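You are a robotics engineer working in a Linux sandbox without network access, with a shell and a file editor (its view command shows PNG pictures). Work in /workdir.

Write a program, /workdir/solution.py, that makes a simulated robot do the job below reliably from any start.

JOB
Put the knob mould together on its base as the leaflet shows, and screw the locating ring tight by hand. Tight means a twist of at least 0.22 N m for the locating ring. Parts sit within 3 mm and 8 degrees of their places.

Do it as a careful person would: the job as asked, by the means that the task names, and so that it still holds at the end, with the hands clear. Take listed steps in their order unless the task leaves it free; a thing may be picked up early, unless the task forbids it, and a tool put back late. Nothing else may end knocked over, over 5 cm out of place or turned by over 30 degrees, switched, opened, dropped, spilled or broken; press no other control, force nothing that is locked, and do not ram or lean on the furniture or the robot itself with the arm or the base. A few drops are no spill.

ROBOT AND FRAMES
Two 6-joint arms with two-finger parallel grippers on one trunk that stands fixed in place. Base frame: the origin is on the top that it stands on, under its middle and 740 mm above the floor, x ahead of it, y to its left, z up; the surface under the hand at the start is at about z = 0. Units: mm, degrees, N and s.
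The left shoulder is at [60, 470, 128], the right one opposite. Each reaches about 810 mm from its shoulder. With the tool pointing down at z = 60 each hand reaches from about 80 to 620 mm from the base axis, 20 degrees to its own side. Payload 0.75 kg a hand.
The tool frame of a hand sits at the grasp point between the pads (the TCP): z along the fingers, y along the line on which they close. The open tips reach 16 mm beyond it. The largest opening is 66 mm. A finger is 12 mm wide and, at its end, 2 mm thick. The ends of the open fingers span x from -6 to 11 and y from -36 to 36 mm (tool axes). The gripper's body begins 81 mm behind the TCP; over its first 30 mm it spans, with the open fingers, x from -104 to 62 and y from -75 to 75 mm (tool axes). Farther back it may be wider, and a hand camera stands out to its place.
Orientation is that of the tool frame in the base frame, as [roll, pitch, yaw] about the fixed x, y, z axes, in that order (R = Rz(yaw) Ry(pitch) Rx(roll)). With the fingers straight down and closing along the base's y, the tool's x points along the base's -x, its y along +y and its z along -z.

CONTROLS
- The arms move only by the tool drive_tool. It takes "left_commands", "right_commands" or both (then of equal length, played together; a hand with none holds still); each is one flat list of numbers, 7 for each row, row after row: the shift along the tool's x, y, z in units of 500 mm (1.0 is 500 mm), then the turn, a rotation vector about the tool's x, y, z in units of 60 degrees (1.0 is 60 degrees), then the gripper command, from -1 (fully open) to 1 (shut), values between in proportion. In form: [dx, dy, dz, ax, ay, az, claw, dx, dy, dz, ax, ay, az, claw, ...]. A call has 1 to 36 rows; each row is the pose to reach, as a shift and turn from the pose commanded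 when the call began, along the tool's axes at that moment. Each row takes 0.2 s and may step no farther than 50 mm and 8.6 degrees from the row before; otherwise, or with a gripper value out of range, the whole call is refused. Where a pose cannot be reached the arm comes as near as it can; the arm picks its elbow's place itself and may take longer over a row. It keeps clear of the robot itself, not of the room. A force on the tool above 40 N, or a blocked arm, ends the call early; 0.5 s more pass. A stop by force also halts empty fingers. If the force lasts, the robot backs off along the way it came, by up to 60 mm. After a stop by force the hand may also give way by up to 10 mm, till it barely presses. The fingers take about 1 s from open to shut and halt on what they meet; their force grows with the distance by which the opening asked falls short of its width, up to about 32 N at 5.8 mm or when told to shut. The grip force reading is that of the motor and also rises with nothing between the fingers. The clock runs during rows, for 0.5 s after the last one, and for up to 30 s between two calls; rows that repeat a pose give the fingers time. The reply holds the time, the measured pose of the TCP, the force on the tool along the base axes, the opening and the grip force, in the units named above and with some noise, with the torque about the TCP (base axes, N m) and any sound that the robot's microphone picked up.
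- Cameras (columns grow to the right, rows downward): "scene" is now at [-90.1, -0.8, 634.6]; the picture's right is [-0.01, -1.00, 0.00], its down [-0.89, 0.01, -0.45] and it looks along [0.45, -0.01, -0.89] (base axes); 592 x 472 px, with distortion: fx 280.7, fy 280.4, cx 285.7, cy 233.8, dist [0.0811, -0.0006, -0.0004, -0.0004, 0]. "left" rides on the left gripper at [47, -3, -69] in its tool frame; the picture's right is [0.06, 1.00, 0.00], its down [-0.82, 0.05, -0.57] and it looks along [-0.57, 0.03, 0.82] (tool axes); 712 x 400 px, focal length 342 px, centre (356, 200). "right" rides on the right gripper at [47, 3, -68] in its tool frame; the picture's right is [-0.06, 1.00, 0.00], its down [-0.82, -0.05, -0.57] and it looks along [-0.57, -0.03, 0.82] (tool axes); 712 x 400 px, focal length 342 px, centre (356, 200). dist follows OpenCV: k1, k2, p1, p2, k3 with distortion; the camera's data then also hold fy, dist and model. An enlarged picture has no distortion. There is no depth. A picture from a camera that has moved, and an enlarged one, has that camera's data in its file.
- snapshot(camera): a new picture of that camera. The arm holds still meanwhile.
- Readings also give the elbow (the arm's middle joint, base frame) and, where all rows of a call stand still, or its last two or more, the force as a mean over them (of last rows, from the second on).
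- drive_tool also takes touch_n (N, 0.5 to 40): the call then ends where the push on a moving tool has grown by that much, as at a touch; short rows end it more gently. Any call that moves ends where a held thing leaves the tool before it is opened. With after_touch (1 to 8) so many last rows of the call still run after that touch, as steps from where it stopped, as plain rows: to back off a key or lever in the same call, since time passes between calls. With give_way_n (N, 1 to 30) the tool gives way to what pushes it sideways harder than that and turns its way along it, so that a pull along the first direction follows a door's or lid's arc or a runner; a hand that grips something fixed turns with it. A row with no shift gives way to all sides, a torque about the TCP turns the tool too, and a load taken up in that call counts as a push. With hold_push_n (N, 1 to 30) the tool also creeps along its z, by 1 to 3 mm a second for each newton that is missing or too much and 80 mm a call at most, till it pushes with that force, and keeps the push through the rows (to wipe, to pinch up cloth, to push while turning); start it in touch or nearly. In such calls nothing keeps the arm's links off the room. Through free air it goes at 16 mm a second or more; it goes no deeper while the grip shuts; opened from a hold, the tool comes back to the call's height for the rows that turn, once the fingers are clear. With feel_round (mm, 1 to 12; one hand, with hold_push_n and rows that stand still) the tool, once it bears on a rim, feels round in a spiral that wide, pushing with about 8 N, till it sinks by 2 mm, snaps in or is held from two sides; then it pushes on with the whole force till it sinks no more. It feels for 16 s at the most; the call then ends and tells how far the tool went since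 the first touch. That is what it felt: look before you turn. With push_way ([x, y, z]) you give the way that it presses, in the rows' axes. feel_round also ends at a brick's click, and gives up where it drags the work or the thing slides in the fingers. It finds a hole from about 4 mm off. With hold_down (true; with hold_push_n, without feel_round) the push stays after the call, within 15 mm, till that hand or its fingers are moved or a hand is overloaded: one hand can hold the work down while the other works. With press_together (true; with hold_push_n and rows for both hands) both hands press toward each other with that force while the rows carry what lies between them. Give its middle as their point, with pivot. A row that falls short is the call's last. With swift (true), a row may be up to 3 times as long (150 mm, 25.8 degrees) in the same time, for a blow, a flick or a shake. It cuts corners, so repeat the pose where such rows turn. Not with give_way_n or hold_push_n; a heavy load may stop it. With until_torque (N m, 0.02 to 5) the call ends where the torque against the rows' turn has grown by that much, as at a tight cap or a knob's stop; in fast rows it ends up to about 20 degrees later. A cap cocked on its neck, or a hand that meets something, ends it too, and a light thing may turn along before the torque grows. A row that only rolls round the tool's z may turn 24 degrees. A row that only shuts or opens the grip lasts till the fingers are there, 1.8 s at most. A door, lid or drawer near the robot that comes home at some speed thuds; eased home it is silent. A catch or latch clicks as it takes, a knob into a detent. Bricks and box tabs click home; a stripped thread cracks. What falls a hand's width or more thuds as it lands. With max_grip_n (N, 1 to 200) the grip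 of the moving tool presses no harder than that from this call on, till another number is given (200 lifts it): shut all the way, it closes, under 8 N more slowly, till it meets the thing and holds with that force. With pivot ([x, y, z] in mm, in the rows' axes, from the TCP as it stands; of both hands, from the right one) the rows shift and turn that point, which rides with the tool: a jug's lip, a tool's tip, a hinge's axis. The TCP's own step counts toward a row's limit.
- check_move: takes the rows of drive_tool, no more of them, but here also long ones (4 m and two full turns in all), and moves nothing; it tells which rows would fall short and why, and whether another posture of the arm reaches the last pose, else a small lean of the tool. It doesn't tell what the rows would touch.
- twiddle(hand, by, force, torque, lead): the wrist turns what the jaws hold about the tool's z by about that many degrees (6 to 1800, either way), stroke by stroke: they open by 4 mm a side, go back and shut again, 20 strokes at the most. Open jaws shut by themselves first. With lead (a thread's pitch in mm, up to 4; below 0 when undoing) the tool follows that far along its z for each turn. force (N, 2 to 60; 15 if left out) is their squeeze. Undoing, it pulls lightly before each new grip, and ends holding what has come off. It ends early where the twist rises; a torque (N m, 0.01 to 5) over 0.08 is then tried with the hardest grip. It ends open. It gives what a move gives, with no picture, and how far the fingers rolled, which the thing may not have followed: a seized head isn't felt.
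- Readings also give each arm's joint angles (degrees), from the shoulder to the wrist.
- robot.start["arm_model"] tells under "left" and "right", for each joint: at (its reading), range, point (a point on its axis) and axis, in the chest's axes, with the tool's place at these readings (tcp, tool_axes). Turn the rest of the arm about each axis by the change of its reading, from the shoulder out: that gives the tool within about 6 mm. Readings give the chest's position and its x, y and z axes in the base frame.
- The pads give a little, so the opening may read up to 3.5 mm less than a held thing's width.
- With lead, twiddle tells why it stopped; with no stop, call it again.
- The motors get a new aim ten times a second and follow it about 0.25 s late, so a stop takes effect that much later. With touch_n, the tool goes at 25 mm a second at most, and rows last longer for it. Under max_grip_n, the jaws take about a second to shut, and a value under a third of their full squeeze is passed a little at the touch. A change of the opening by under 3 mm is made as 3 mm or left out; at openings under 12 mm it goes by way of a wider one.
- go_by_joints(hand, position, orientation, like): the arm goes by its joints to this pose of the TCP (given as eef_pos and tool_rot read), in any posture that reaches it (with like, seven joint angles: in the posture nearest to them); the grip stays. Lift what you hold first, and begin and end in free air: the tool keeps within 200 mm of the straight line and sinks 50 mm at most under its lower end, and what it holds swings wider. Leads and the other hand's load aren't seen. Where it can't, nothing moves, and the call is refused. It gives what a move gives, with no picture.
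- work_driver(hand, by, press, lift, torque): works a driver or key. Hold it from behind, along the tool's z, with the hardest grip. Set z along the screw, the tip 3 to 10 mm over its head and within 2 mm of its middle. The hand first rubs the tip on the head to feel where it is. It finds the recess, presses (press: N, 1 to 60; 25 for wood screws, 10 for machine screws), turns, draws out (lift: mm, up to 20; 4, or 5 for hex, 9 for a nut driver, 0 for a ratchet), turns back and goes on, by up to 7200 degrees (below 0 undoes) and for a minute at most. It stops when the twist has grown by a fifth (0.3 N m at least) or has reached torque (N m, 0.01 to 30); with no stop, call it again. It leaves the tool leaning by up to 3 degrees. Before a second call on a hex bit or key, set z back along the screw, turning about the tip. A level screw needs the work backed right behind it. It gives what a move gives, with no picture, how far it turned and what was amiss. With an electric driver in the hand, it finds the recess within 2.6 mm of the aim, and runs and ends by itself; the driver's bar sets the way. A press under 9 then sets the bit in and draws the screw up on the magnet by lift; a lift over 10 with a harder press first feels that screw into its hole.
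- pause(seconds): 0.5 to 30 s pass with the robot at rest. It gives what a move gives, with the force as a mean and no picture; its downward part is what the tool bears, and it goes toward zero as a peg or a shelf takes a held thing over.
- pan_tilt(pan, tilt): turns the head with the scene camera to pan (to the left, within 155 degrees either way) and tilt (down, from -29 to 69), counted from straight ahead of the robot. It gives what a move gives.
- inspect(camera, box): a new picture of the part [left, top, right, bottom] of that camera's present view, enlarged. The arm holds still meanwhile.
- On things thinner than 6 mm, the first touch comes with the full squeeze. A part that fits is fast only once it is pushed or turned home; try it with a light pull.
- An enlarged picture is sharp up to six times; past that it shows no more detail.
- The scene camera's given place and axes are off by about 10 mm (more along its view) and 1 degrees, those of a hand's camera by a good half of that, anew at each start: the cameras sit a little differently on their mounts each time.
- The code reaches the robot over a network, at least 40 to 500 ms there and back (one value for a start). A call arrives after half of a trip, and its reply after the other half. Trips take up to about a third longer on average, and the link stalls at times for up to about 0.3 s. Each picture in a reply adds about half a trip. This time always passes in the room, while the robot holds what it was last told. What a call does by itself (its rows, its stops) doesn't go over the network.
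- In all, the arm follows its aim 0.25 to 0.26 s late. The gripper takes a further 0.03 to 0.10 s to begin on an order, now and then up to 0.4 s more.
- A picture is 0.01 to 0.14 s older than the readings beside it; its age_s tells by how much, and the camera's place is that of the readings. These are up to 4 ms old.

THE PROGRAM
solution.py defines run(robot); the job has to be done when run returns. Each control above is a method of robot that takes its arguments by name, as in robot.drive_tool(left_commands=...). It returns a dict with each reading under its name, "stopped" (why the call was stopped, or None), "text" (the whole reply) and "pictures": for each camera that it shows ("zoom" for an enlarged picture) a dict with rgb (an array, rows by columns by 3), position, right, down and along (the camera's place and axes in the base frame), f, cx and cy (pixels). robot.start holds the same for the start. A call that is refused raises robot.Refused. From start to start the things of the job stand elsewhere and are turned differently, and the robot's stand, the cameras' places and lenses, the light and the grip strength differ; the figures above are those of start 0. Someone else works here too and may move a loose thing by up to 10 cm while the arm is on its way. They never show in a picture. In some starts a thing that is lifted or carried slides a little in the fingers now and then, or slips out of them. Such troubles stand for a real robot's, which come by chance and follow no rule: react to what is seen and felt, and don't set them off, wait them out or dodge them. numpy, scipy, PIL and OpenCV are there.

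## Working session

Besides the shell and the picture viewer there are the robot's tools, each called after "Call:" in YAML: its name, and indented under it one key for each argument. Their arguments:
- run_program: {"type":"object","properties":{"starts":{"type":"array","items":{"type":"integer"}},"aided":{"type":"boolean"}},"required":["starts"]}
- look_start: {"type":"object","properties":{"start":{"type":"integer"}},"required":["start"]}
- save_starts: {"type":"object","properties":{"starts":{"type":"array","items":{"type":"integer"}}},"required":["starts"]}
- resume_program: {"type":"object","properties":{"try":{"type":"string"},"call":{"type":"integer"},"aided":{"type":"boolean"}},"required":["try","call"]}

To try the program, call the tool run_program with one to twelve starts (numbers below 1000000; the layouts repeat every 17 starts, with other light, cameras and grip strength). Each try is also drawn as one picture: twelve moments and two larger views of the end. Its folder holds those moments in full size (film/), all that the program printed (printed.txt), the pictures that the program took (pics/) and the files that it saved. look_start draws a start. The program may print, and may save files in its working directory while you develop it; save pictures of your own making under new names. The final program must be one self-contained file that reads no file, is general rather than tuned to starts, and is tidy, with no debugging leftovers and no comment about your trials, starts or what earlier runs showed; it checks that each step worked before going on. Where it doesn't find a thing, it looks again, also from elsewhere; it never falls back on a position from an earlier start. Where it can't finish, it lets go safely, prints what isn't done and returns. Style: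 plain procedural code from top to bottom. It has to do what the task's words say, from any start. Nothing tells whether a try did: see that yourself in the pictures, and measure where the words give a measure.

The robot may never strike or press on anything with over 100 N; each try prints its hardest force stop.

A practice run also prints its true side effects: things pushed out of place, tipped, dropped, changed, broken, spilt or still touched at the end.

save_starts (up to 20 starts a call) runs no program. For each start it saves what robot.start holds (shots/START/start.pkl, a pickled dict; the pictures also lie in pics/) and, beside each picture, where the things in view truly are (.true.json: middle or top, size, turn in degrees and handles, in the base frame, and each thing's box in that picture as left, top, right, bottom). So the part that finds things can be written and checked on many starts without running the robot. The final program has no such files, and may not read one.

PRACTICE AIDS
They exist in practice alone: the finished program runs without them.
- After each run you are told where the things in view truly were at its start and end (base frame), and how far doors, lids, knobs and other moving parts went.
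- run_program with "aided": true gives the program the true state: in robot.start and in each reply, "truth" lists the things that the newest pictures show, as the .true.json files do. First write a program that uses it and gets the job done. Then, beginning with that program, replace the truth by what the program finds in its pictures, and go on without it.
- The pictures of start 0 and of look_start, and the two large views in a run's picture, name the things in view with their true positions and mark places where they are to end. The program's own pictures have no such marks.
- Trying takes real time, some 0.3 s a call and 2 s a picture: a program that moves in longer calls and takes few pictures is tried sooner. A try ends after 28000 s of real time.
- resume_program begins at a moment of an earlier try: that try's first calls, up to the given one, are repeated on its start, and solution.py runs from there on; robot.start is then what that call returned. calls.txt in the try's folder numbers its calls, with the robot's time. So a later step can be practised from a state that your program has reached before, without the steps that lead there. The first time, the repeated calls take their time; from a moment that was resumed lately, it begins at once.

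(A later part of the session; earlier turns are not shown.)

```bash
cd /workdir && ls && wc -l src/* solution.py
```

```text
dev
pics
runs
shots
solution.py
src
start0
   121 src/a_geom.py
   181 src/b_fit.py
    97 src/c_arm.py
   101 src/d_models.py
   185 src/e_move.py
   238 src/f_see.py
   116 src/g_plan.py
   256 src/h_find.py
   206 src/h_lost.py
   168 src/i_grip.py
   552 src/j_work.py
  2302 solution.py
  4523 total
```

```bash
cd /workdir && cat dev/drop.py dev/fall_main.py dev/build.py dev/job_main.py
```

```text
# practice only: let a held part go in mid-carry
DROP=[None];OPEN_AT=[None]
_as_rows,_send=as_rows,send
def as_rows(arm,aims):
    out=_as_rows(arm,aims)
    if OPEN_AT[0] is not None:
        rows=next(iter(out.values()))
        for k in range(max(0,len(aims)-OPEN_AT[0]),len(aims)): rows[7*k+6]=float(np.clip(1-(arm['width']+9)/33.5,-1,1))
    return out
def send(world,arm,aims,**options):
    if DROP[0] is not None and arm['held'] and sys._getframe(1).f_code.co_name=='glide':
        k=max(6,int(len(aims)*DROP[0]));DROP[0]=None
        if k>30: _send(world,arm,aims[:k-20]);aims=aims[k-20:];k=20
        OPEN_AT[0]=4
        try: _send(world,arm,aims[:k])
        finally:
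            OPEN_AT[0]=None;print('DROPPED at',true_tool(arm)[:3,3].round())
    else: _send(world,arm,aims,**options)
_pick_up=pick_up;ARMED=[None]
def pick_up(world,plan):
    _pick_up(world,plan)
    DROP[0],ARMED[0]=ARMED[0],None
def run(robot):
    np.set_printoptions(precision=2,suppress=True,linewidth=170)
    sys.stdout=open('out.txt','w',buffering=1)
    first=0
    try:
        if robot.start['clock']>1:
            first,world=pickle.load(open(open('/workdir/dev/resume.txt').read().strip(),'rb'));world['robot']=robot
        else:
            world=wake(robot);survey(world)
            print('found',len(world['things'])-1)
        rnd=np.random.default_rng(int(abs(world['base']['pose'][0,3])*1000))
        drops=[rnd.choice(p) for p in ([1,2],[3,4],[5,6],[8,9])]+[11,12]
        for k,row in enumerate(STEPS+STEPS[-1:]):
            if k<first: continue
            STEP[0]=k;checkpoint(world,'step');print('STEP',k,row[0],round(world['clock']),'fit',SHOWN[0]+1,'cpu',round(time.process_time()))
            ARMED[0]=rnd.uniform(0.4,0.85) if k in drops and not (first and k==first) else None
            try: do_step(world,row,advance if k<13 else screw_tight)
            except Trouble as t:
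                print('STEP FAILED',t)
                if k in (0,7,10,12): break
                forget(world,[x for x in of_kind(world,row[0]) if x['state']=='lost' or x['fallen'] and x['state']!='fitted'])
        park_both(world)
        print('DONE')
    except Exception as e: traceback.print_exc(file=sys.stdout);print('FAILED',e)
    print('cpu',round(time.process_time()),'mem',resource.getrusage(0).ru_maxrss//1000)
import glob,sys,os
root=os.path.dirname(os.path.dirname(os.path.abspath(__file__)))
def text(final=False,skip=()):
    out=''
    for f in sorted(glob.glob(root+'/src/*.py')):
        if os.path.basename(f) in skip: continue
        for l in open(f):
            if final and l.rstrip().endswith('#dev'): continue
            out+=l
    return out
if __name__=='__main__':
    final='final' in sys.argv
    t=text(final)
    if not final: t+='\n'+open(root+'/dev/hooks.py').read()
    for a in sys.argv[1:]:
        if a.endswith('.py'): t+='\n'+open(a).read()
    compile(t,'solution.py','exec');open(root+'/solution.py','w').write(t);print(t.count('\n'),'lines')
def run(robot):
    np.set_printoptions(precision=2,suppress=True,linewidth=170)
    sys.stdout=open('out.txt','w',buffering=1)
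    first=0
    try:
        if robot.start['clock']>1:
            first,world=pickle.load(open(open('/workdir/dev/resume.txt').read().strip(),'rb'));world['robot']=robot
            for t in world['things'][1:]: t.update({**new_thing(t['kind'],t['pose']),**t,'model':PARTS[t['kind']]['model']})
        else:
            world=wake(robot);survey(world)
            print('found',len(world['things'])-1)
        for k,row in enumerate(STEPS+STEPS[-1:]):
            if k<first: continue
            STEP[0]=k;checkpoint(world,'step');print('STEP',k,row[0],round(world['clock']),'fit',SHOWN[0]+1)
            do_step(world,row,advance if k<13 else screw_tight)
        park_both(world)
        print('DONE')
    except Exception as e: traceback.print_exc(file=sys.stdout);print('FAILED',e)
    print('cpu',round(time.process_time()),'mem',resource.getrusage(0).ru_maxrss//1000)
```

Call:
run_program:
  starts: [51,54,55,57,58,59,60,61]

```text
start 51: the program ran to its end; ended at 5138 s after 2682 calls; force stops 1, the hardest at 49 N; side effects: none; picture: runs/034_start51/film.png
truly, at the start (base frame, mm): cavity plate middle [382.0, 236.0, 14.0], turned -90.0 degrees; ejector pin middle [305.0, -155.0, 34.0], turned -90.0 degrees; guide pillar middle [305.0, -305.0, 37.0], turned -90.0 degrees; return spring middle [385.0, -170.0, 10.0], turned 83.0 degrees; ejector pin middle [305.0, -205.0, 34.0], turned -90.0 degrees; guide pillar middle [305.0, -355.0, 37.0], turned -90.0 degrees; core insert middle [323.0, -68.0, 10.0], turned -75.0 degrees; locating ring middle [384.0, -81.0, 10.0], turned -32.0 degrees; mould base middle [240.0, 10.0, 24.0], turned -90.0 degrees; mould leaflet middle [553.0, -38.0, 133.0], turned -98.0 degrees
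truly, at the end (base frame, mm): ejector plate middle [240.0, 10.0, 21.0], turned -90.0 degrees; core plate middle [240.0, 10.0, 57.0], turned -90.0 degrees; cavity plate middle [240.0, 9.0, 80.0], turned -90.0 degrees; guide pillar middle [240.0, -54.0, 59.0], turned -75.0 degrees; guide pillar middle [240.0, 74.0, 59.0], turned -47.0 degrees; core insert middle [441.0, -54.0, 12.0], turned 157.0 degrees; sprue bush middle [169.0, -253.0, 11.0], turned -87.0 degrees; locating ring middle [430.0, -105.0, 10.0], turned -40.0 degrees

start 54: the program ran to its end; ended at 6533 s after 4407 calls; force stops 1, the hardest at 40 N; side effects: none; picture: runs/034_start54/film.png
truly, at the start (base frame, mm): ejector plate middle [131.0, 330.0, 7.0], turned -150.0 degrees; core plate middle [315.0, 267.0, 9.0], turned -57.0 degrees; cavity plate middle [393.0, 70.0, 14.0], turned 93.0 degrees; ejector pin middle [355.0, -105.0, 34.0], turned -90.0 degrees; guide pillar middle [355.0, -255.0, 37.0], turned -90.0 degrees; return spring middle [440.0, -149.0, 10.0], turned 148.0 degrees; core insert middle [153.0, -118.0, 10.0], turned 100.0 degrees; ejector pin middle [355.0, -155.0, 34.0], turned -90.0 degrees; guide pillar middle [355.0, -305.0, 37.0], turned -90.0 degrees; return spring middle [247.0, -243.0, 10.0], turned 40.0 degrees; core insert middle [262.0, -80.0, 10.0], turned 39.0 degrees; sprue bush middle [532.0, -237.0, 18.0], turned 60.0 degrees; locating ring middle [247.0, -391.0, 10.0], turned 52.0 degrees; mould base middle [290.0, 60.0, 24.0], turned -90.0 degrees; mould leaflet middle [567.0, 142.0, 133.0], turned -98.0 degrees; hot end leaflet middle [638.0, -560.0, 133.0], turned -90.0 degrees
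truly, at the end (base frame, mm): ejector plate middle [290.0, 60.0, 21.0], turned -90.0 degrees; core plate middle [290.0, 60.0, 57.0], turned -90.0 degrees; cavity plate middle [290.0, 61.0, 80.0], turned 89.0 degrees; guide pillar middle [289.0, -4.0, 59.0], turned -59.0 degrees; ejector pin middle [79.0, 56.0, 3.0], turned -30.0 degrees; guide pillar middle [290.0, 124.0, 59.0], turned 32.0 degrees; sprue bush middle [290.0, 61.0, 85.0], turned -80.0 degrees; locating ring middle [290.0, 61.0, 96.0], turned 103.0 degrees; mould base middle [290.0, 60.0, 24.0], turned -90.0 degrees; blue test plug middle [224.0, 686.0, 6.0], turned 0.0 degrees; red test plug middle [272.0, 686.0, 6.0], turned 0.0 degrees

start 55: the program ran to its end; ended at 3689 s after 2180 calls; force stops 0; side effects: none; picture: runs/034_start55/film.png
truly, at the start (base frame, mm): ejector plate middle [159.0, 209.0, 7.0], turned 105.0 degrees; core plate middle [429.0, 167.0, 9.0], turned -91.0 degrees; cavity plate middle [463.0, 346.0, 14.0], turned -134.0 degrees; ejector pin middle [355.0, -155.0, 34.0], turned -90.0 degrees; ejector pin middle [355.0, -205.0, 34.0], turned -90.0 degrees; core insert middle [366.0, -64.0, 10.0], turned -176.0 degrees; sprue bush middle [418.0, -177.0, 18.0], turned 146.0 degrees; locating ring middle [269.0, -247.0, 10.0], turned -143.0 degrees; mould base middle [290.0, 10.0, 24.0], turned -90.0 degrees; mould leaflet middle [575.0, -24.0, 133.0], turned -92.0 degrees; hot end leaflet middle [639.0, -610.0, 133.0], turned -90.0 degrees
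truly, at the end (base frame, mm): ejector plate middle [290.0, 10.0, 21.0], turned 90.0 degrees; core plate middle [289.0, 10.0, 57.0], turned -92.0 degrees; cavity plate middle [288.0, 10.0, 80.0], turned 87.0 degrees; guide pillar middle [465.0, -32.0, 6.0], turned 12.0 degrees; guide pillar middle [291.0, 74.0, 59.0], turned -65.0 degrees; locating ring middle [288.0, 10.0, 96.0], turned -102.0 degrees

start 57: the program ran to its end; ended at 3498 s after 2181 calls; force stops 1, the hardest at 40 N; side effects: none; picture: runs/034_start57/film.png
truly, at the start (base frame, mm): ejector plate middle [160.0, 254.0, 7.0], turned -53.0 degrees; core plate middle [238.0, 602.0, 9.0], turned -19.0 degrees; cavity plate middle [473.0, 580.0, 14.0], turned 84.0 degrees; ejector pin middle [355.0, 95.0, 34.0], turned -90.0 degrees; guide pillar middle [355.0, -55.0, 37.0], turned -90.0 degrees; return spring middle [439.0, 274.0, 10.0], turned -71.0 degrees; core insert middle [319.0, -148.0, 10.0], turned 61.0 degrees; ejector pin middle [355.0, 45.0, 34.0], turned -90.0 degrees; guide pillar middle [355.0, -105.0, 37.0], turned -90.0 degrees; core insert middle [291.0, 130.0, 10.0], turned -88.0 degrees; sprue bush middle [466.0, -21.0, 18.0], turned 33.0 degrees; locating ring middle [447.0, 118.0, 10.0], turned 43.0 degrees; mould base middle [290.0, 260.0, 24.0], turned -90.0 degrees; mould leaflet middle [605.0, 255.0, 133.0], turned -87.0 degrees
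truly, at the end (base frame, mm): ejector plate middle [290.0, 260.0, 21.0], turned -89.0 degrees; core plate middle [290.0, 260.0, 57.0], turned -90.0 degrees; cavity plate middle [290.0, 261.0, 80.0], turned -91.0 degrees; guide pillar middle [290.0, 324.0, 59.0], turned -62.0 degrees; guide pillar middle [290.0, 196.0, 59.0], turned -97.0 degrees; sprue bush middle [290.0, 261.0, 85.0], turned -101.0 degrees; locating ring middle [290.0, 261.0, 96.0], turned 158.0 degrees; wide nozzle middle [350.0, -630.0, 251.0], turned -90.0 degrees; flanged outlet tube middle [350.0, -630.0, 191.0], turned -90.0 degrees; mould base middle [290.0, 260.0, 24.0], turned -90.0 degrees; screw-on guard middle [350.0, -630.0, 160.0], turned -90.0 degrees; stripped gun body middle [350.0, -565.0, 75.0], turned -90.0 degrees; mould leaflet middle [605.0, 255.0, 133.0], turned -87.0 degrees

start 58: the program ran to its end; ended at 2887 s after 1819 calls; force stops 0; side effects: none; picture: runs/034_start58/film.png
truly, at the start (base frame, mm): ejector plate middle [143.0, 299.0, 7.0], turned -75.0 degrees; core plate middle [253.0, 241.0, 9.0], turned -94.0 degrees; cavity plate middle [429.0, 341.0, 14.0], turned 160.0 degrees; ejector pin middle [305.0, -155.0, 34.0], turned -90.0 degrees; guide pillar middle [305.0, -305.0, 37.0], turned -90.0 degrees; return spring middle [30.0, 78.0, 10.0], turned 142.0 degrees; core insert middle [148.0, -247.0, 10.0], turned -34.0 degrees; ejector pin middle [305.0, -205.0, 34.0], turned -90.0 degrees; guide pillar middle [305.0, -355.0, 37.0], turned -90.0 degrees; return spring middle [328.0, -56.0, 10.0], turned -156.0 degrees; core insert middle [385.0, -413.0, 10.0], turned -71.0 degrees; sprue bush middle [244.0, -313.0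, 18.0], turned -21.0 degrees; locating ring middle [407.0, -336.0, 10.0], turned 144.0 degrees; mould base middle [240.0, 10.0, 24.0], turned -90.0 degrees; mould leaflet middle [539.0, -9.0, 133.0], turned -91.0 degrees; hot end leaflet middle [588.0, -610.0, 133.0], turned -90.0 degrees
truly, at the end (base frame, mm): ejector plate middle [240.0, 10.0, 21.0], turned -90.0 degrees; core plate middle [240.0, 10.0, 57.0], turned -90.0 degrees; cavity plate middle [240.0, 11.0, 80.0], turned 89.0 degrees; guide pillar middle [240.0, -54.0, 59.0], turned -158.0 degrees; guide pillar middle [241.0, 74.0, 59.0], turned -46.0 degrees; sprue bush middle [269.0, -256.0, 11.0], turned 3.0 degrees; locating ring middle [240.0, 11.0, 96.0], turned -140.0 degrees; red test plug middle [222.0, 636.0, 6.0], turned 0.0 degrees; brown test plug middle [270.0, 636.0, 6.0], turned 0.0 degrees; blue test plug middle [174.0, 636.0, 6.0], turned 0.0 degrees; yellow test plug middle [318.0, 636.0, 6.0], turned 0.0 degrees

start 59: the program ran to its end; ended at 1652 s after 1211 calls; force stops 4, the hardest at 53 N; side effects: none; picture: runs/034_start59/film.png
truly, at the start (base frame, mm): ejector plate middle [96.0, 204.0, 7.0], turned 76.0 degrees; core plate middle [343.0, 243.0, 9.0], turned -96.0 degrees; cavity plate middle [425.0, 196.0, 14.0], turned -90.0 degrees; ejector pin middle [355.0, -205.0, 34.0], turned -90.0 degrees; guide pillar middle [355.0, -355.0, 37.0], turned -90.0 degrees; return spring middle [108.0, -203.0, 10.0], turned 139.0 degrees; core insert middle [191.0, 67.0, 10.0], turned 142.0 degrees; ejector pin middle [355.0, -255.0, 34.0], turned -90.0 degrees; guide pillar middle [355.0, -405.0, 37.0], turned -90.0 degrees; return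 spring middle [474.0, -36.0, 10.0], turned 0.0 degrees; core insert middle [171.0, -362.0, 10.0], turned 43.0 degrees; sprue bush middle [297.0, -171.0, 18.0], turned -45.0 degrees; locating ring middle [262.0, -245.0, 10.0], turned -151.0 degrees; mould base middle [290.0, -40.0, 24.0], turned -90.0 degrees; mould leaflet middle [609.0, -81.0, 133.0], turned -94.0 degrees
truly, at the end (base frame, mm): ejector plate middle [290.0, -40.0, 21.0], turned 91.0 degrees; core plate middle [375.0, 206.0, 9.0], turned -91.0 degrees; cavity plate middle [445.0, 197.0, 14.0], turned -83.0 degrees; ejector pin middle [291.0, -67.0, 46.0], turned -75.0 degrees; guide pillar middle [290.0, -104.0, 59.0], turned -33.0 degrees; return spring middle [291.0, -13.0, 38.0], turned 165.0 degrees; core insert middle [191.0, 67.0, 10.0], turned 142.0 degrees; ejector pin middle [290.0, -13.0, 46.0], turned -37.0 degrees; guide pillar middle [290.0, 24.0, 59.0], turned -45.0 degrees; return spring middle [291.0, -66.0, 38.0], turned 46.0 degrees; core insert middle [171.0, -362.0, 10.0], turned 43.0 degrees; sprue bush middle [297.0, -171.0, 18.0], turned -45.0 degrees; locating ring middle [262.0, -245.0, 10.0], turned -151.0 degrees; red test plug middle [272.0, 586.0, 6.0], turned 0.0 degrees; blue test plug middle [224.0, 586.0, 6.0], turned 0.0 degrees; brown test plug middle [320.0, 586.0, 6.0], turned 0.0 degrees

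start 60: the program ran to its end; ended at 3088 s after 1795 calls; force stops 1, the hardest at 42 N; side effects: none; picture: runs/034_start60/film.png
truly, at the start (base frame, mm): ejector plate middle [149.0, 294.0, 7.0], turned -134.0 degrees; core plate middle [255.0, 270.0, 9.0], turned 89.0 degrees; cavity plate middle [482.0, 292.0, 14.0], turned -160.0 degrees; ejector pin middle [355.0, -205.0, 34.0], turned -90.0 degrees; guide pillar middle [355.0, -355.0, 37.0], turned -90.0 degrees; return spring middle [509.0, -363.0, 10.0], turned 175.0 degrees; core insert middle [160.0, -38.0, 10.0], turned 171.0 degrees; ejector pin middle [355.0, -255.0, 34.0], turned -90.0 degrees; guide pillar middle [355.0, -405.0, 37.0], turned -90.0 degrees; return spring middle [262.0, -183.0, 10.0], turned 0.0 degrees; core insert middle [352.0, -482.0, 10.0], turned -30.0 degrees; sprue bush middle [194.0, -338.0, 18.0], turned -84.0 degrees; locating ring middle [404.0, -292.0, 10.0], turned 139.0 degrees; mould base middle [290.0, -40.0, 24.0], turned -90.0 degrees; mould leaflet middle [595.0, -32.0, 133.0], turned -91.0 degrees
truly, at the end (base frame, mm): ejector plate middle [290.0, -40.0, 21.0], turned 90.0 degrees; core plate middle [291.0, -40.0, 57.0], turned 89.0 degrees; cavity plate middle [292.0, -40.0, 80.0], turned 87.0 degrees; ejector pin middle [498.0, -13.0, 3.0], turned 179.0 degrees; guide pillar middle [289.0, -104.0, 59.0], turned -43.0 degrees; guide pillar middle [489.0, 40.0, 6.0], turned -5.0 degrees; sprue bush middle [292.0, -41.0, 85.0], turned 72.0 degrees; locating ring middle [292.0, -40.0, 96.0], turned -171.0 degrees; blue test plug middle [224.0, 586.0, 6.0], turned 0.0 degrees; red test plug middle [272.0, 586.0, 6.0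], turned 0.0 degrees; brown test plug middle [320.0, 586.0, 6.0], turned 0.0 degrees; yellow test plug middle [368.0, 586.0, 6.0], turned 0.0 degrees; black test plug middle [248.0, 646.0, 6.0], turned 0.0 degrees; purple test plug middle [294.0, 646.0, 6.0], turned 180.0 degrees; green test plug middle [344.0, 646.0, 6.0], turned 0.0 degrees; mould base middle [290.0, -40.0, 24.0], turned -90.0 degrees

start 61: the program ran to its end; ended at 3524 s after 1944 calls; force stops 1, the hardest at 40 N; side effects: none; picture: runs/034_start61/film.png
truly, at the start (base frame, mm): ejector plate middle [68.0, 295.0, 7.0], turned 76.0 degrees; core plate middle [262.0, 326.0, 9.0], turned 82.0 degrees; cavity plate middle [432.0, 398.0, 14.0], turned 37.0 degrees; ejector pin middle [355.0, -105.0, 34.0], turned -90.0 degrees; guide pillar middle [355.0, -255.0, 37.0], turned -90.0 degrees; ejector pin middle [355.0, -155.0, 34.0], turned -90.0 degrees; guide pillar middle [355.0, -305.0, 37.0], turned -90.0 degrees; core insert middle [512.0, -275.0, 10.0], turned 97.0 degrees; locating ring middle [404.0, 20.0, 10.0], turned 45.0 degrees; mould base middle [290.0, 60.0, 24.0], turned -90.0 degrees; mould leaflet middle [551.0, -19.0, 133.0], turned -90.0 degrees
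truly, at the end (base frame, mm): ejector plate middle [290.0, 60.0, 21.0], turned 90.0 degrees; core plate middle [290.0, 59.0, 57.0], turned 91.0 degrees; cavity plate middle [290.0, 59.0, 80.0], turned -90.0 degrees; guide pillar middle [448.0, -177.0, 6.0], turned 2.0 degrees; guide pillar middle [290.0, 123.0, 59.0], turned -74.0 degrees; sprue bush middle [289.0, 59.0, 85.0], turned 123.0 degrees; locating ring middle [401.0, 24.0, 10.0], turned 34.0 degrees; mould base middle [290.0, 60.0, 24.0], turned -90.0 degrees
```

```bash
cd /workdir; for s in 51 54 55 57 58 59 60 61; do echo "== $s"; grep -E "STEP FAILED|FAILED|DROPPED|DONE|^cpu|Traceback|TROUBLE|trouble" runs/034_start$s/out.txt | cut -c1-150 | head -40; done
```

```text
== 51
DROPPED at [277. -41. 142.]
   checkpoint w_01_trouble_484.pkl
DROPPED at [247.  23. 125.]
   checkpoint w_03_trouble_883.pkl
DROPPED at [ 285. -153.  138.]
   checkpoint w_06_trouble_1532.pkl
DROPPED at [236. -19. 174.]
   checkpoint w_09_trouble_2146.pkl
   checkpoint w_09_trouble_2267.pkl
   checkpoint w_09_trouble_2305.pkl
   checkpoint w_09_trouble_2341.pkl
   checkpoint w_09_trouble_2377.pkl
   checkpoint w_09_trouble_2412.pkl
   checkpoint w_09_trouble_2451.pkl
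   checkpoint w_09_trouble_2490.pkl
   checkpoint w_09_trouble_2526.pkl
   checkpoint w_09_trouble_2561.pkl
   checkpoint w_09_trouble_2597.pkl
   checkpoint w_09_trouble_2632.pkl
   checkpoint w_09_trouble_2668.pkl
   checkpoint w_09_trouble_2703.pkl
STEP FAILED the core insert could not be fitted
DROPPED at [223. -11. 163.]
   checkpoint w_11_trouble_2842.pkl
DROPPED at [375. -82. 181.]
   checkpoint w_12_trouble_2908.pkl
   checkpoint w_12_trouble_3199.pkl
   checkpoint w_12_trouble_3414.pkl
   checkpoint w_12_trouble_3603.pkl
   checkpoint w_12_trouble_3816.pkl
   checkpoint w_12_trouble_4027.pkl
   checkpoint w_12_trouble_4222.pkl
   checkpoint w_12_trouble_4422.pkl
   checkpoint w_12_trouble_4631.pkl
   checkpoint w_12_trouble_4828.pkl
   checkpoint w_12_trouble_5018.pkl
   checkpoint w_12_trouble_5051.pkl
   checkpoint w_12_trouble_5085.pkl
   checkpoint w_12_trouble_5119.pkl
STEP FAILED the locating ring could not be fitted
== 54
DROPPED at [332. -39. 124.]
   checkpoint w_02_trouble_512.pkl
   checkpoint w_02_trouble_854.pkl
   checkpoint w_02_trouble_1091.pkl
   checkpoint w_02_trouble_1459.pkl
   checkpoint w_02_trouble_1704.pkl
   checkpoint w_02_trouble_1939.pkl
   checkpoint w_02_trouble_2322.pkl
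   checkpoint w_02_trouble_2574.pkl
   checkpoint w_02_trouble_2813.pkl
   checkpoint w_02_trouble_3197.pkl
   checkpoint w_02_trouble_3451.pkl
   checkpoint w_02_trouble_3678.pkl
   checkpoint w_02_trouble_4063.pkl
STEP FAILED the ejector pin could not be fitted
DROPPED at [358. -92. 135.]
   checkpoint w_04_trouble_4423.pkl
DROPPED at [379. -27. 218.]
   checkpoint w_05_trouble_4788.pkl
   checkpoint w_05_trouble_4856.pkl
   checkpoint w_07_trouble_5143.pkl
DROPPED at [271.  23. 147.]
   checkpoint w_08_trouble_5388.pkl
DROPPED at [ 511. -246.  126.]
   checkpoint w_11_trouble_5962.pkl
DROPPED at [ 342. -295.  168.]
   checkpoint w_12_trouble_6226.pkl
DONE
cpu 1733 mem 253
== 55
DROPPED at [328. -38. 140.]
   checkpoint w_01_trouble_406.pkl
DROPPED at [330. -15. 133.]
   checkpoint w_03_trouble_876.pkl
   checkpoint w_04_trouble_1046.pkl
DROPPED at [305. -89. 131.]
   checkpoint w_06_trouble_1296.pkl
   checkpoint w_06_trouble_1400.pkl
   checkpoint w_06_trouble_1436.pkl
   checkpoint w_06_trouble_1473.pkl
   checkpoint w_06_trouble_1508.pkl
   checkpoint w_06_trouble_1546.pkl
   checkpoint w_06_trouble_1585.pkl
   checkpoint w_06_trouble_1621.pkl
   checkpoint w_06_trouble_1658.pkl
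   checkpoint w_06_trouble_1695.pkl
   checkpoint w_06_trouble_1733.pkl
   checkpoint w_06_trouble_1771.pkl
   checkpoint w_06_trouble_1806.pkl
   checkpoint w_06_trouble_1839.pkl
STEP FAILED the guide pillar could not be fitted
DROPPED at [249.  27. 138.]
   checkpoint w_08_trouble_1963.pkl
   checkpoint w_08_trouble_2143.pkl
DROPPED at [316. -24. 164.]
   checkpoint w_11_trouble_2609.pkl
   checkpoint w_11_trouble_2822.pkl
   checkpoint w_11_trouble_2845.pkl
   checkpoint w_11_trouble_2868.pkl
   checkpoint w_11_trouble_2890.pkl
   checkpoint w_11_trouble_2912.pkl
   checkpoint w_11_trouble_2935.pkl
   checkpoint w_11_trouble_2957.pkl
   checkpoint w_11_trouble_2981.pkl
   checkpoint w_11_trouble_3005.pkl
   checkpoint w_11_trouble_3028.pkl
   checkpoint w_11_trouble_3052.pkl
   checkpoint w_11_trouble_3076.pkl
   checkpoint w_11_trouble_3099.pkl
STEP FAILED the sprue bush could not be fitted
== 57
DROPPED at [293. 236. 127.]
   checkpoint w_02_trouble_544.pkl
   checkpoint w_02_trouble_646.pkl
   checkpoint w_02_trouble_729.pkl
   checkpoint w_02_trouble_830.pkl
   checkpoint w_02_trouble_924.pkl
   checkpoint w_02_trouble_1016.pkl
   checkpoint w_02_trouble_1128.pkl
DROPPED at [302. 240. 122.]
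   checkpoint w_04_trouble_1426.pkl
DROPPED at [361.   7. 141.]
   checkpoint w_06_trouble_1796.pkl
DROPPED at [ 321. -143.  132.]
   checkpoint w_09_trouble_2233.pkl
   checkpoint w_09_trouble_2312.pkl
DROPPED at [372. 164. 175.]
   checkpoint w_11_trouble_2638.pkl
DROPPED at [434. 141. 150.]
   checkpoint w_12_trouble_2880.pkl
   checkpoint w_12_trouble_2963.pkl
   checkpoint w_12_trouble_3047.pkl
DONE
cpu 665 mem 238
== 58
DROPPED at [288. -73. 156.]
   checkpoint w_01_trouble_411.pkl
DROPPED at [255.  21. 126.]
   checkpoint w_03_trouble_781.pkl
   checkpoint w_04_trouble_1010.pkl
DROPPED at [254. -78. 128.]
   checkpoint w_06_trouble_1288.pkl
DROPPED at [226. -50. 146.]
   checkpoint w_09_trouble_1687.pkl
DROPPED at [ 276. -154.  174.]
   checkpoint w_11_trouble_2171.pkl
   checkpoint w_11_trouble_2258.pkl
   checkpoint w_11_trouble_2281.pkl
   checkpoint w_11_trouble_2304.pkl
   checkpoint w_11_trouble_2328.pkl
   checkpoint w_11_trouble_2351.pkl
   checkpoint w_11_trouble_2373.pkl
   checkpoint w_11_trouble_2397.pkl
   checkpoint w_11_trouble_2423.pkl
   checkpoint w_11_trouble_2448.pkl
   checkpoint w_11_trouble_2472.pkl
   checkpoint w_11_trouble_2496.pkl
   checkpoint w_11_trouble_2519.pkl
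   checkpoint w_11_trouble_2542.pkl
STEP FAILED the sprue bush could not be fitted
DROPPED at [ 371. -156.  177.]
   checkpoint w_12_trouble_2574.pkl
DONE
cpu 578 mem 254
== 59
DROPPED at [296. -81. 133.]
   checkpoint w_02_trouble_468.pkl
   checkpoint w_02_trouble_700.pkl
DROPPED at [257. -25. 131.]
   checkpoint w_03_trouble_853.pkl
DROPPED at [ 327. -184.  134.]
   checkpoint w_06_trouble_1162.pkl
   checkpoint w_07_trouble_1346.pkl
   checkpoint w_07_trouble_1376.pkl
   checkpoint w_07_trouble_1433.pkl
   checkpoint w_07_trouble_1469.pkl
   checkpoint w_07_trouble_1503.pkl
   checkpoint w_07_trouble_1524.pkl
   checkpoint w_07_trouble_1540.pkl
   checkpoint w_07_trouble_1555.pkl
   checkpoint w_07_trouble_1571.pkl
   checkpoint w_07_trouble_1585.pkl
   checkpoint w_07_trouble_1603.pkl
   checkpoint w_07_trouble_1617.pkl
   checkpoint w_07_trouble_1632.pkl
   checkpoint w_07_trouble_1647.pkl
STEP FAILED the core plate could not be fitted
DONE
cpu 304 mem 254
== 60
DROPPED at [306. -39. 135.]
   checkpoint w_01_trouble_420.pkl
   checkpoint w_01_trouble_525.pkl
   checkpoint w_01_trouble_561.pkl
   checkpoint w_01_trouble_596.pkl
   checkpoint w_01_trouble_631.pkl
   checkpoint w_01_trouble_664.pkl
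   checkpoint w_01_trouble_698.pkl
   checkpoint w_01_trouble_734.pkl
   checkpoint w_01_trouble_768.pkl
   checkpoint w_01_trouble_802.pkl
   checkpoint w_01_trouble_833.pkl
   checkpoint w_01_trouble_866.pkl
   checkpoint w_01_trouble_900.pkl
   checkpoint w_01_trouble_934.pkl
STEP FAILED the ejector pin could not be fitted
DROPPED at [ 407. -258.  185.]
   checkpoint w_03_trouble_1067.pkl
DROPPED at [309.  -3. 132.]
   checkpoint w_05_trouble_1328.pkl
   checkpoint w_05_trouble_1440.pkl
   checkpoint w_05_trouble_1470.pkl
   checkpoint w_05_trouble_1500.pkl
   checkpoint w_05_trouble_1530.pkl
   checkpoint w_05_trouble_1560.pkl
   checkpoint w_05_trouble_1589.pkl
   checkpoint w_05_trouble_1616.pkl
   checkpoint w_05_trouble_1643.pkl
   checkpoint w_05_trouble_1670.pkl
   checkpoint w_05_trouble_1696.pkl
   checkpoint w_05_trouble_1724.pkl
   checkpoint w_05_trouble_1752.pkl
   checkpoint w_05_trouble_1781.pkl
STEP FAILED the guide pillar could not be fitted
DROPPED at [247. -17. 134.]
   checkpoint w_08_trouble_1965.pkl
DROPPED at [ 272. -178.  161.]
   checkpoint w_11_trouble_2498.pkl
DROPPED at [ 399. -263.  188.]
   checkpoint w_12_trouble_2797.pkl
== 61
DROPPED at [293.  32. 131.]
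   checkpoint w_02_trouble_464.pkl
   checkpoint w_02_trouble_563.pkl
   checkpoint w_02_trouble_649.pkl
DROPPED at [ 227. -180.  154.]
   checkpoint w_03_trouble_860.pkl
DROPPED at [ 346. -124.  141.]
   checkpoint w_06_trouble_1362.pkl
   checkpoint w_06_trouble_1460.pkl
   checkpoint w_06_trouble_1492.pkl
   checkpoint w_06_trouble_1523.pkl
   checkpoint w_06_trouble_1554.pkl
   checkpoint w_06_trouble_1586.pkl
   checkpoint w_06_trouble_1619.pkl
   checkpoint w_06_trouble_1649.pkl
   checkpoint w_06_trouble_1678.pkl
   checkpoint w_06_trouble_1707.pkl
   checkpoint w_06_trouble_1736.pkl
   checkpoint w_06_trouble_1765.pkl
   checkpoint w_06_trouble_1795.pkl
   checkpoint w_06_trouble_1825.pkl
STEP FAILED the guide pillar could not be fitted
DROPPED at [270.  48. 149.]
   checkpoint w_08_trouble_1944.pkl
DROPPED at [288.  28. 170.]
   checkpoint w_11_trouble_2624.pkl
DROPPED at [360.  23. 169.]
   checkpoint w_12_trouble_2938.pkl
   checkpoint w_12_trouble_2974.pkl
   checkpoint w_12_trouble_3018.pkl
   checkpoint w_12_trouble_3063.pkl
   checkpoint w_12_trouble_3107.pkl
   checkpoint w_12_trouble_3151.pkl
   checkpoint w_12_trouble_3194.pkl
   checkpoint w_12_trouble_3234.pkl
   checkpoint w_12_trouble_3278.pkl
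   checkpoint w_12_trouble_3322.pkl
   checkpoint w_12_trouble_3366.pkl
   checkpoint w_12_trouble_3410.pkl
   checkpoint w_12_trouble_3454.pkl
```

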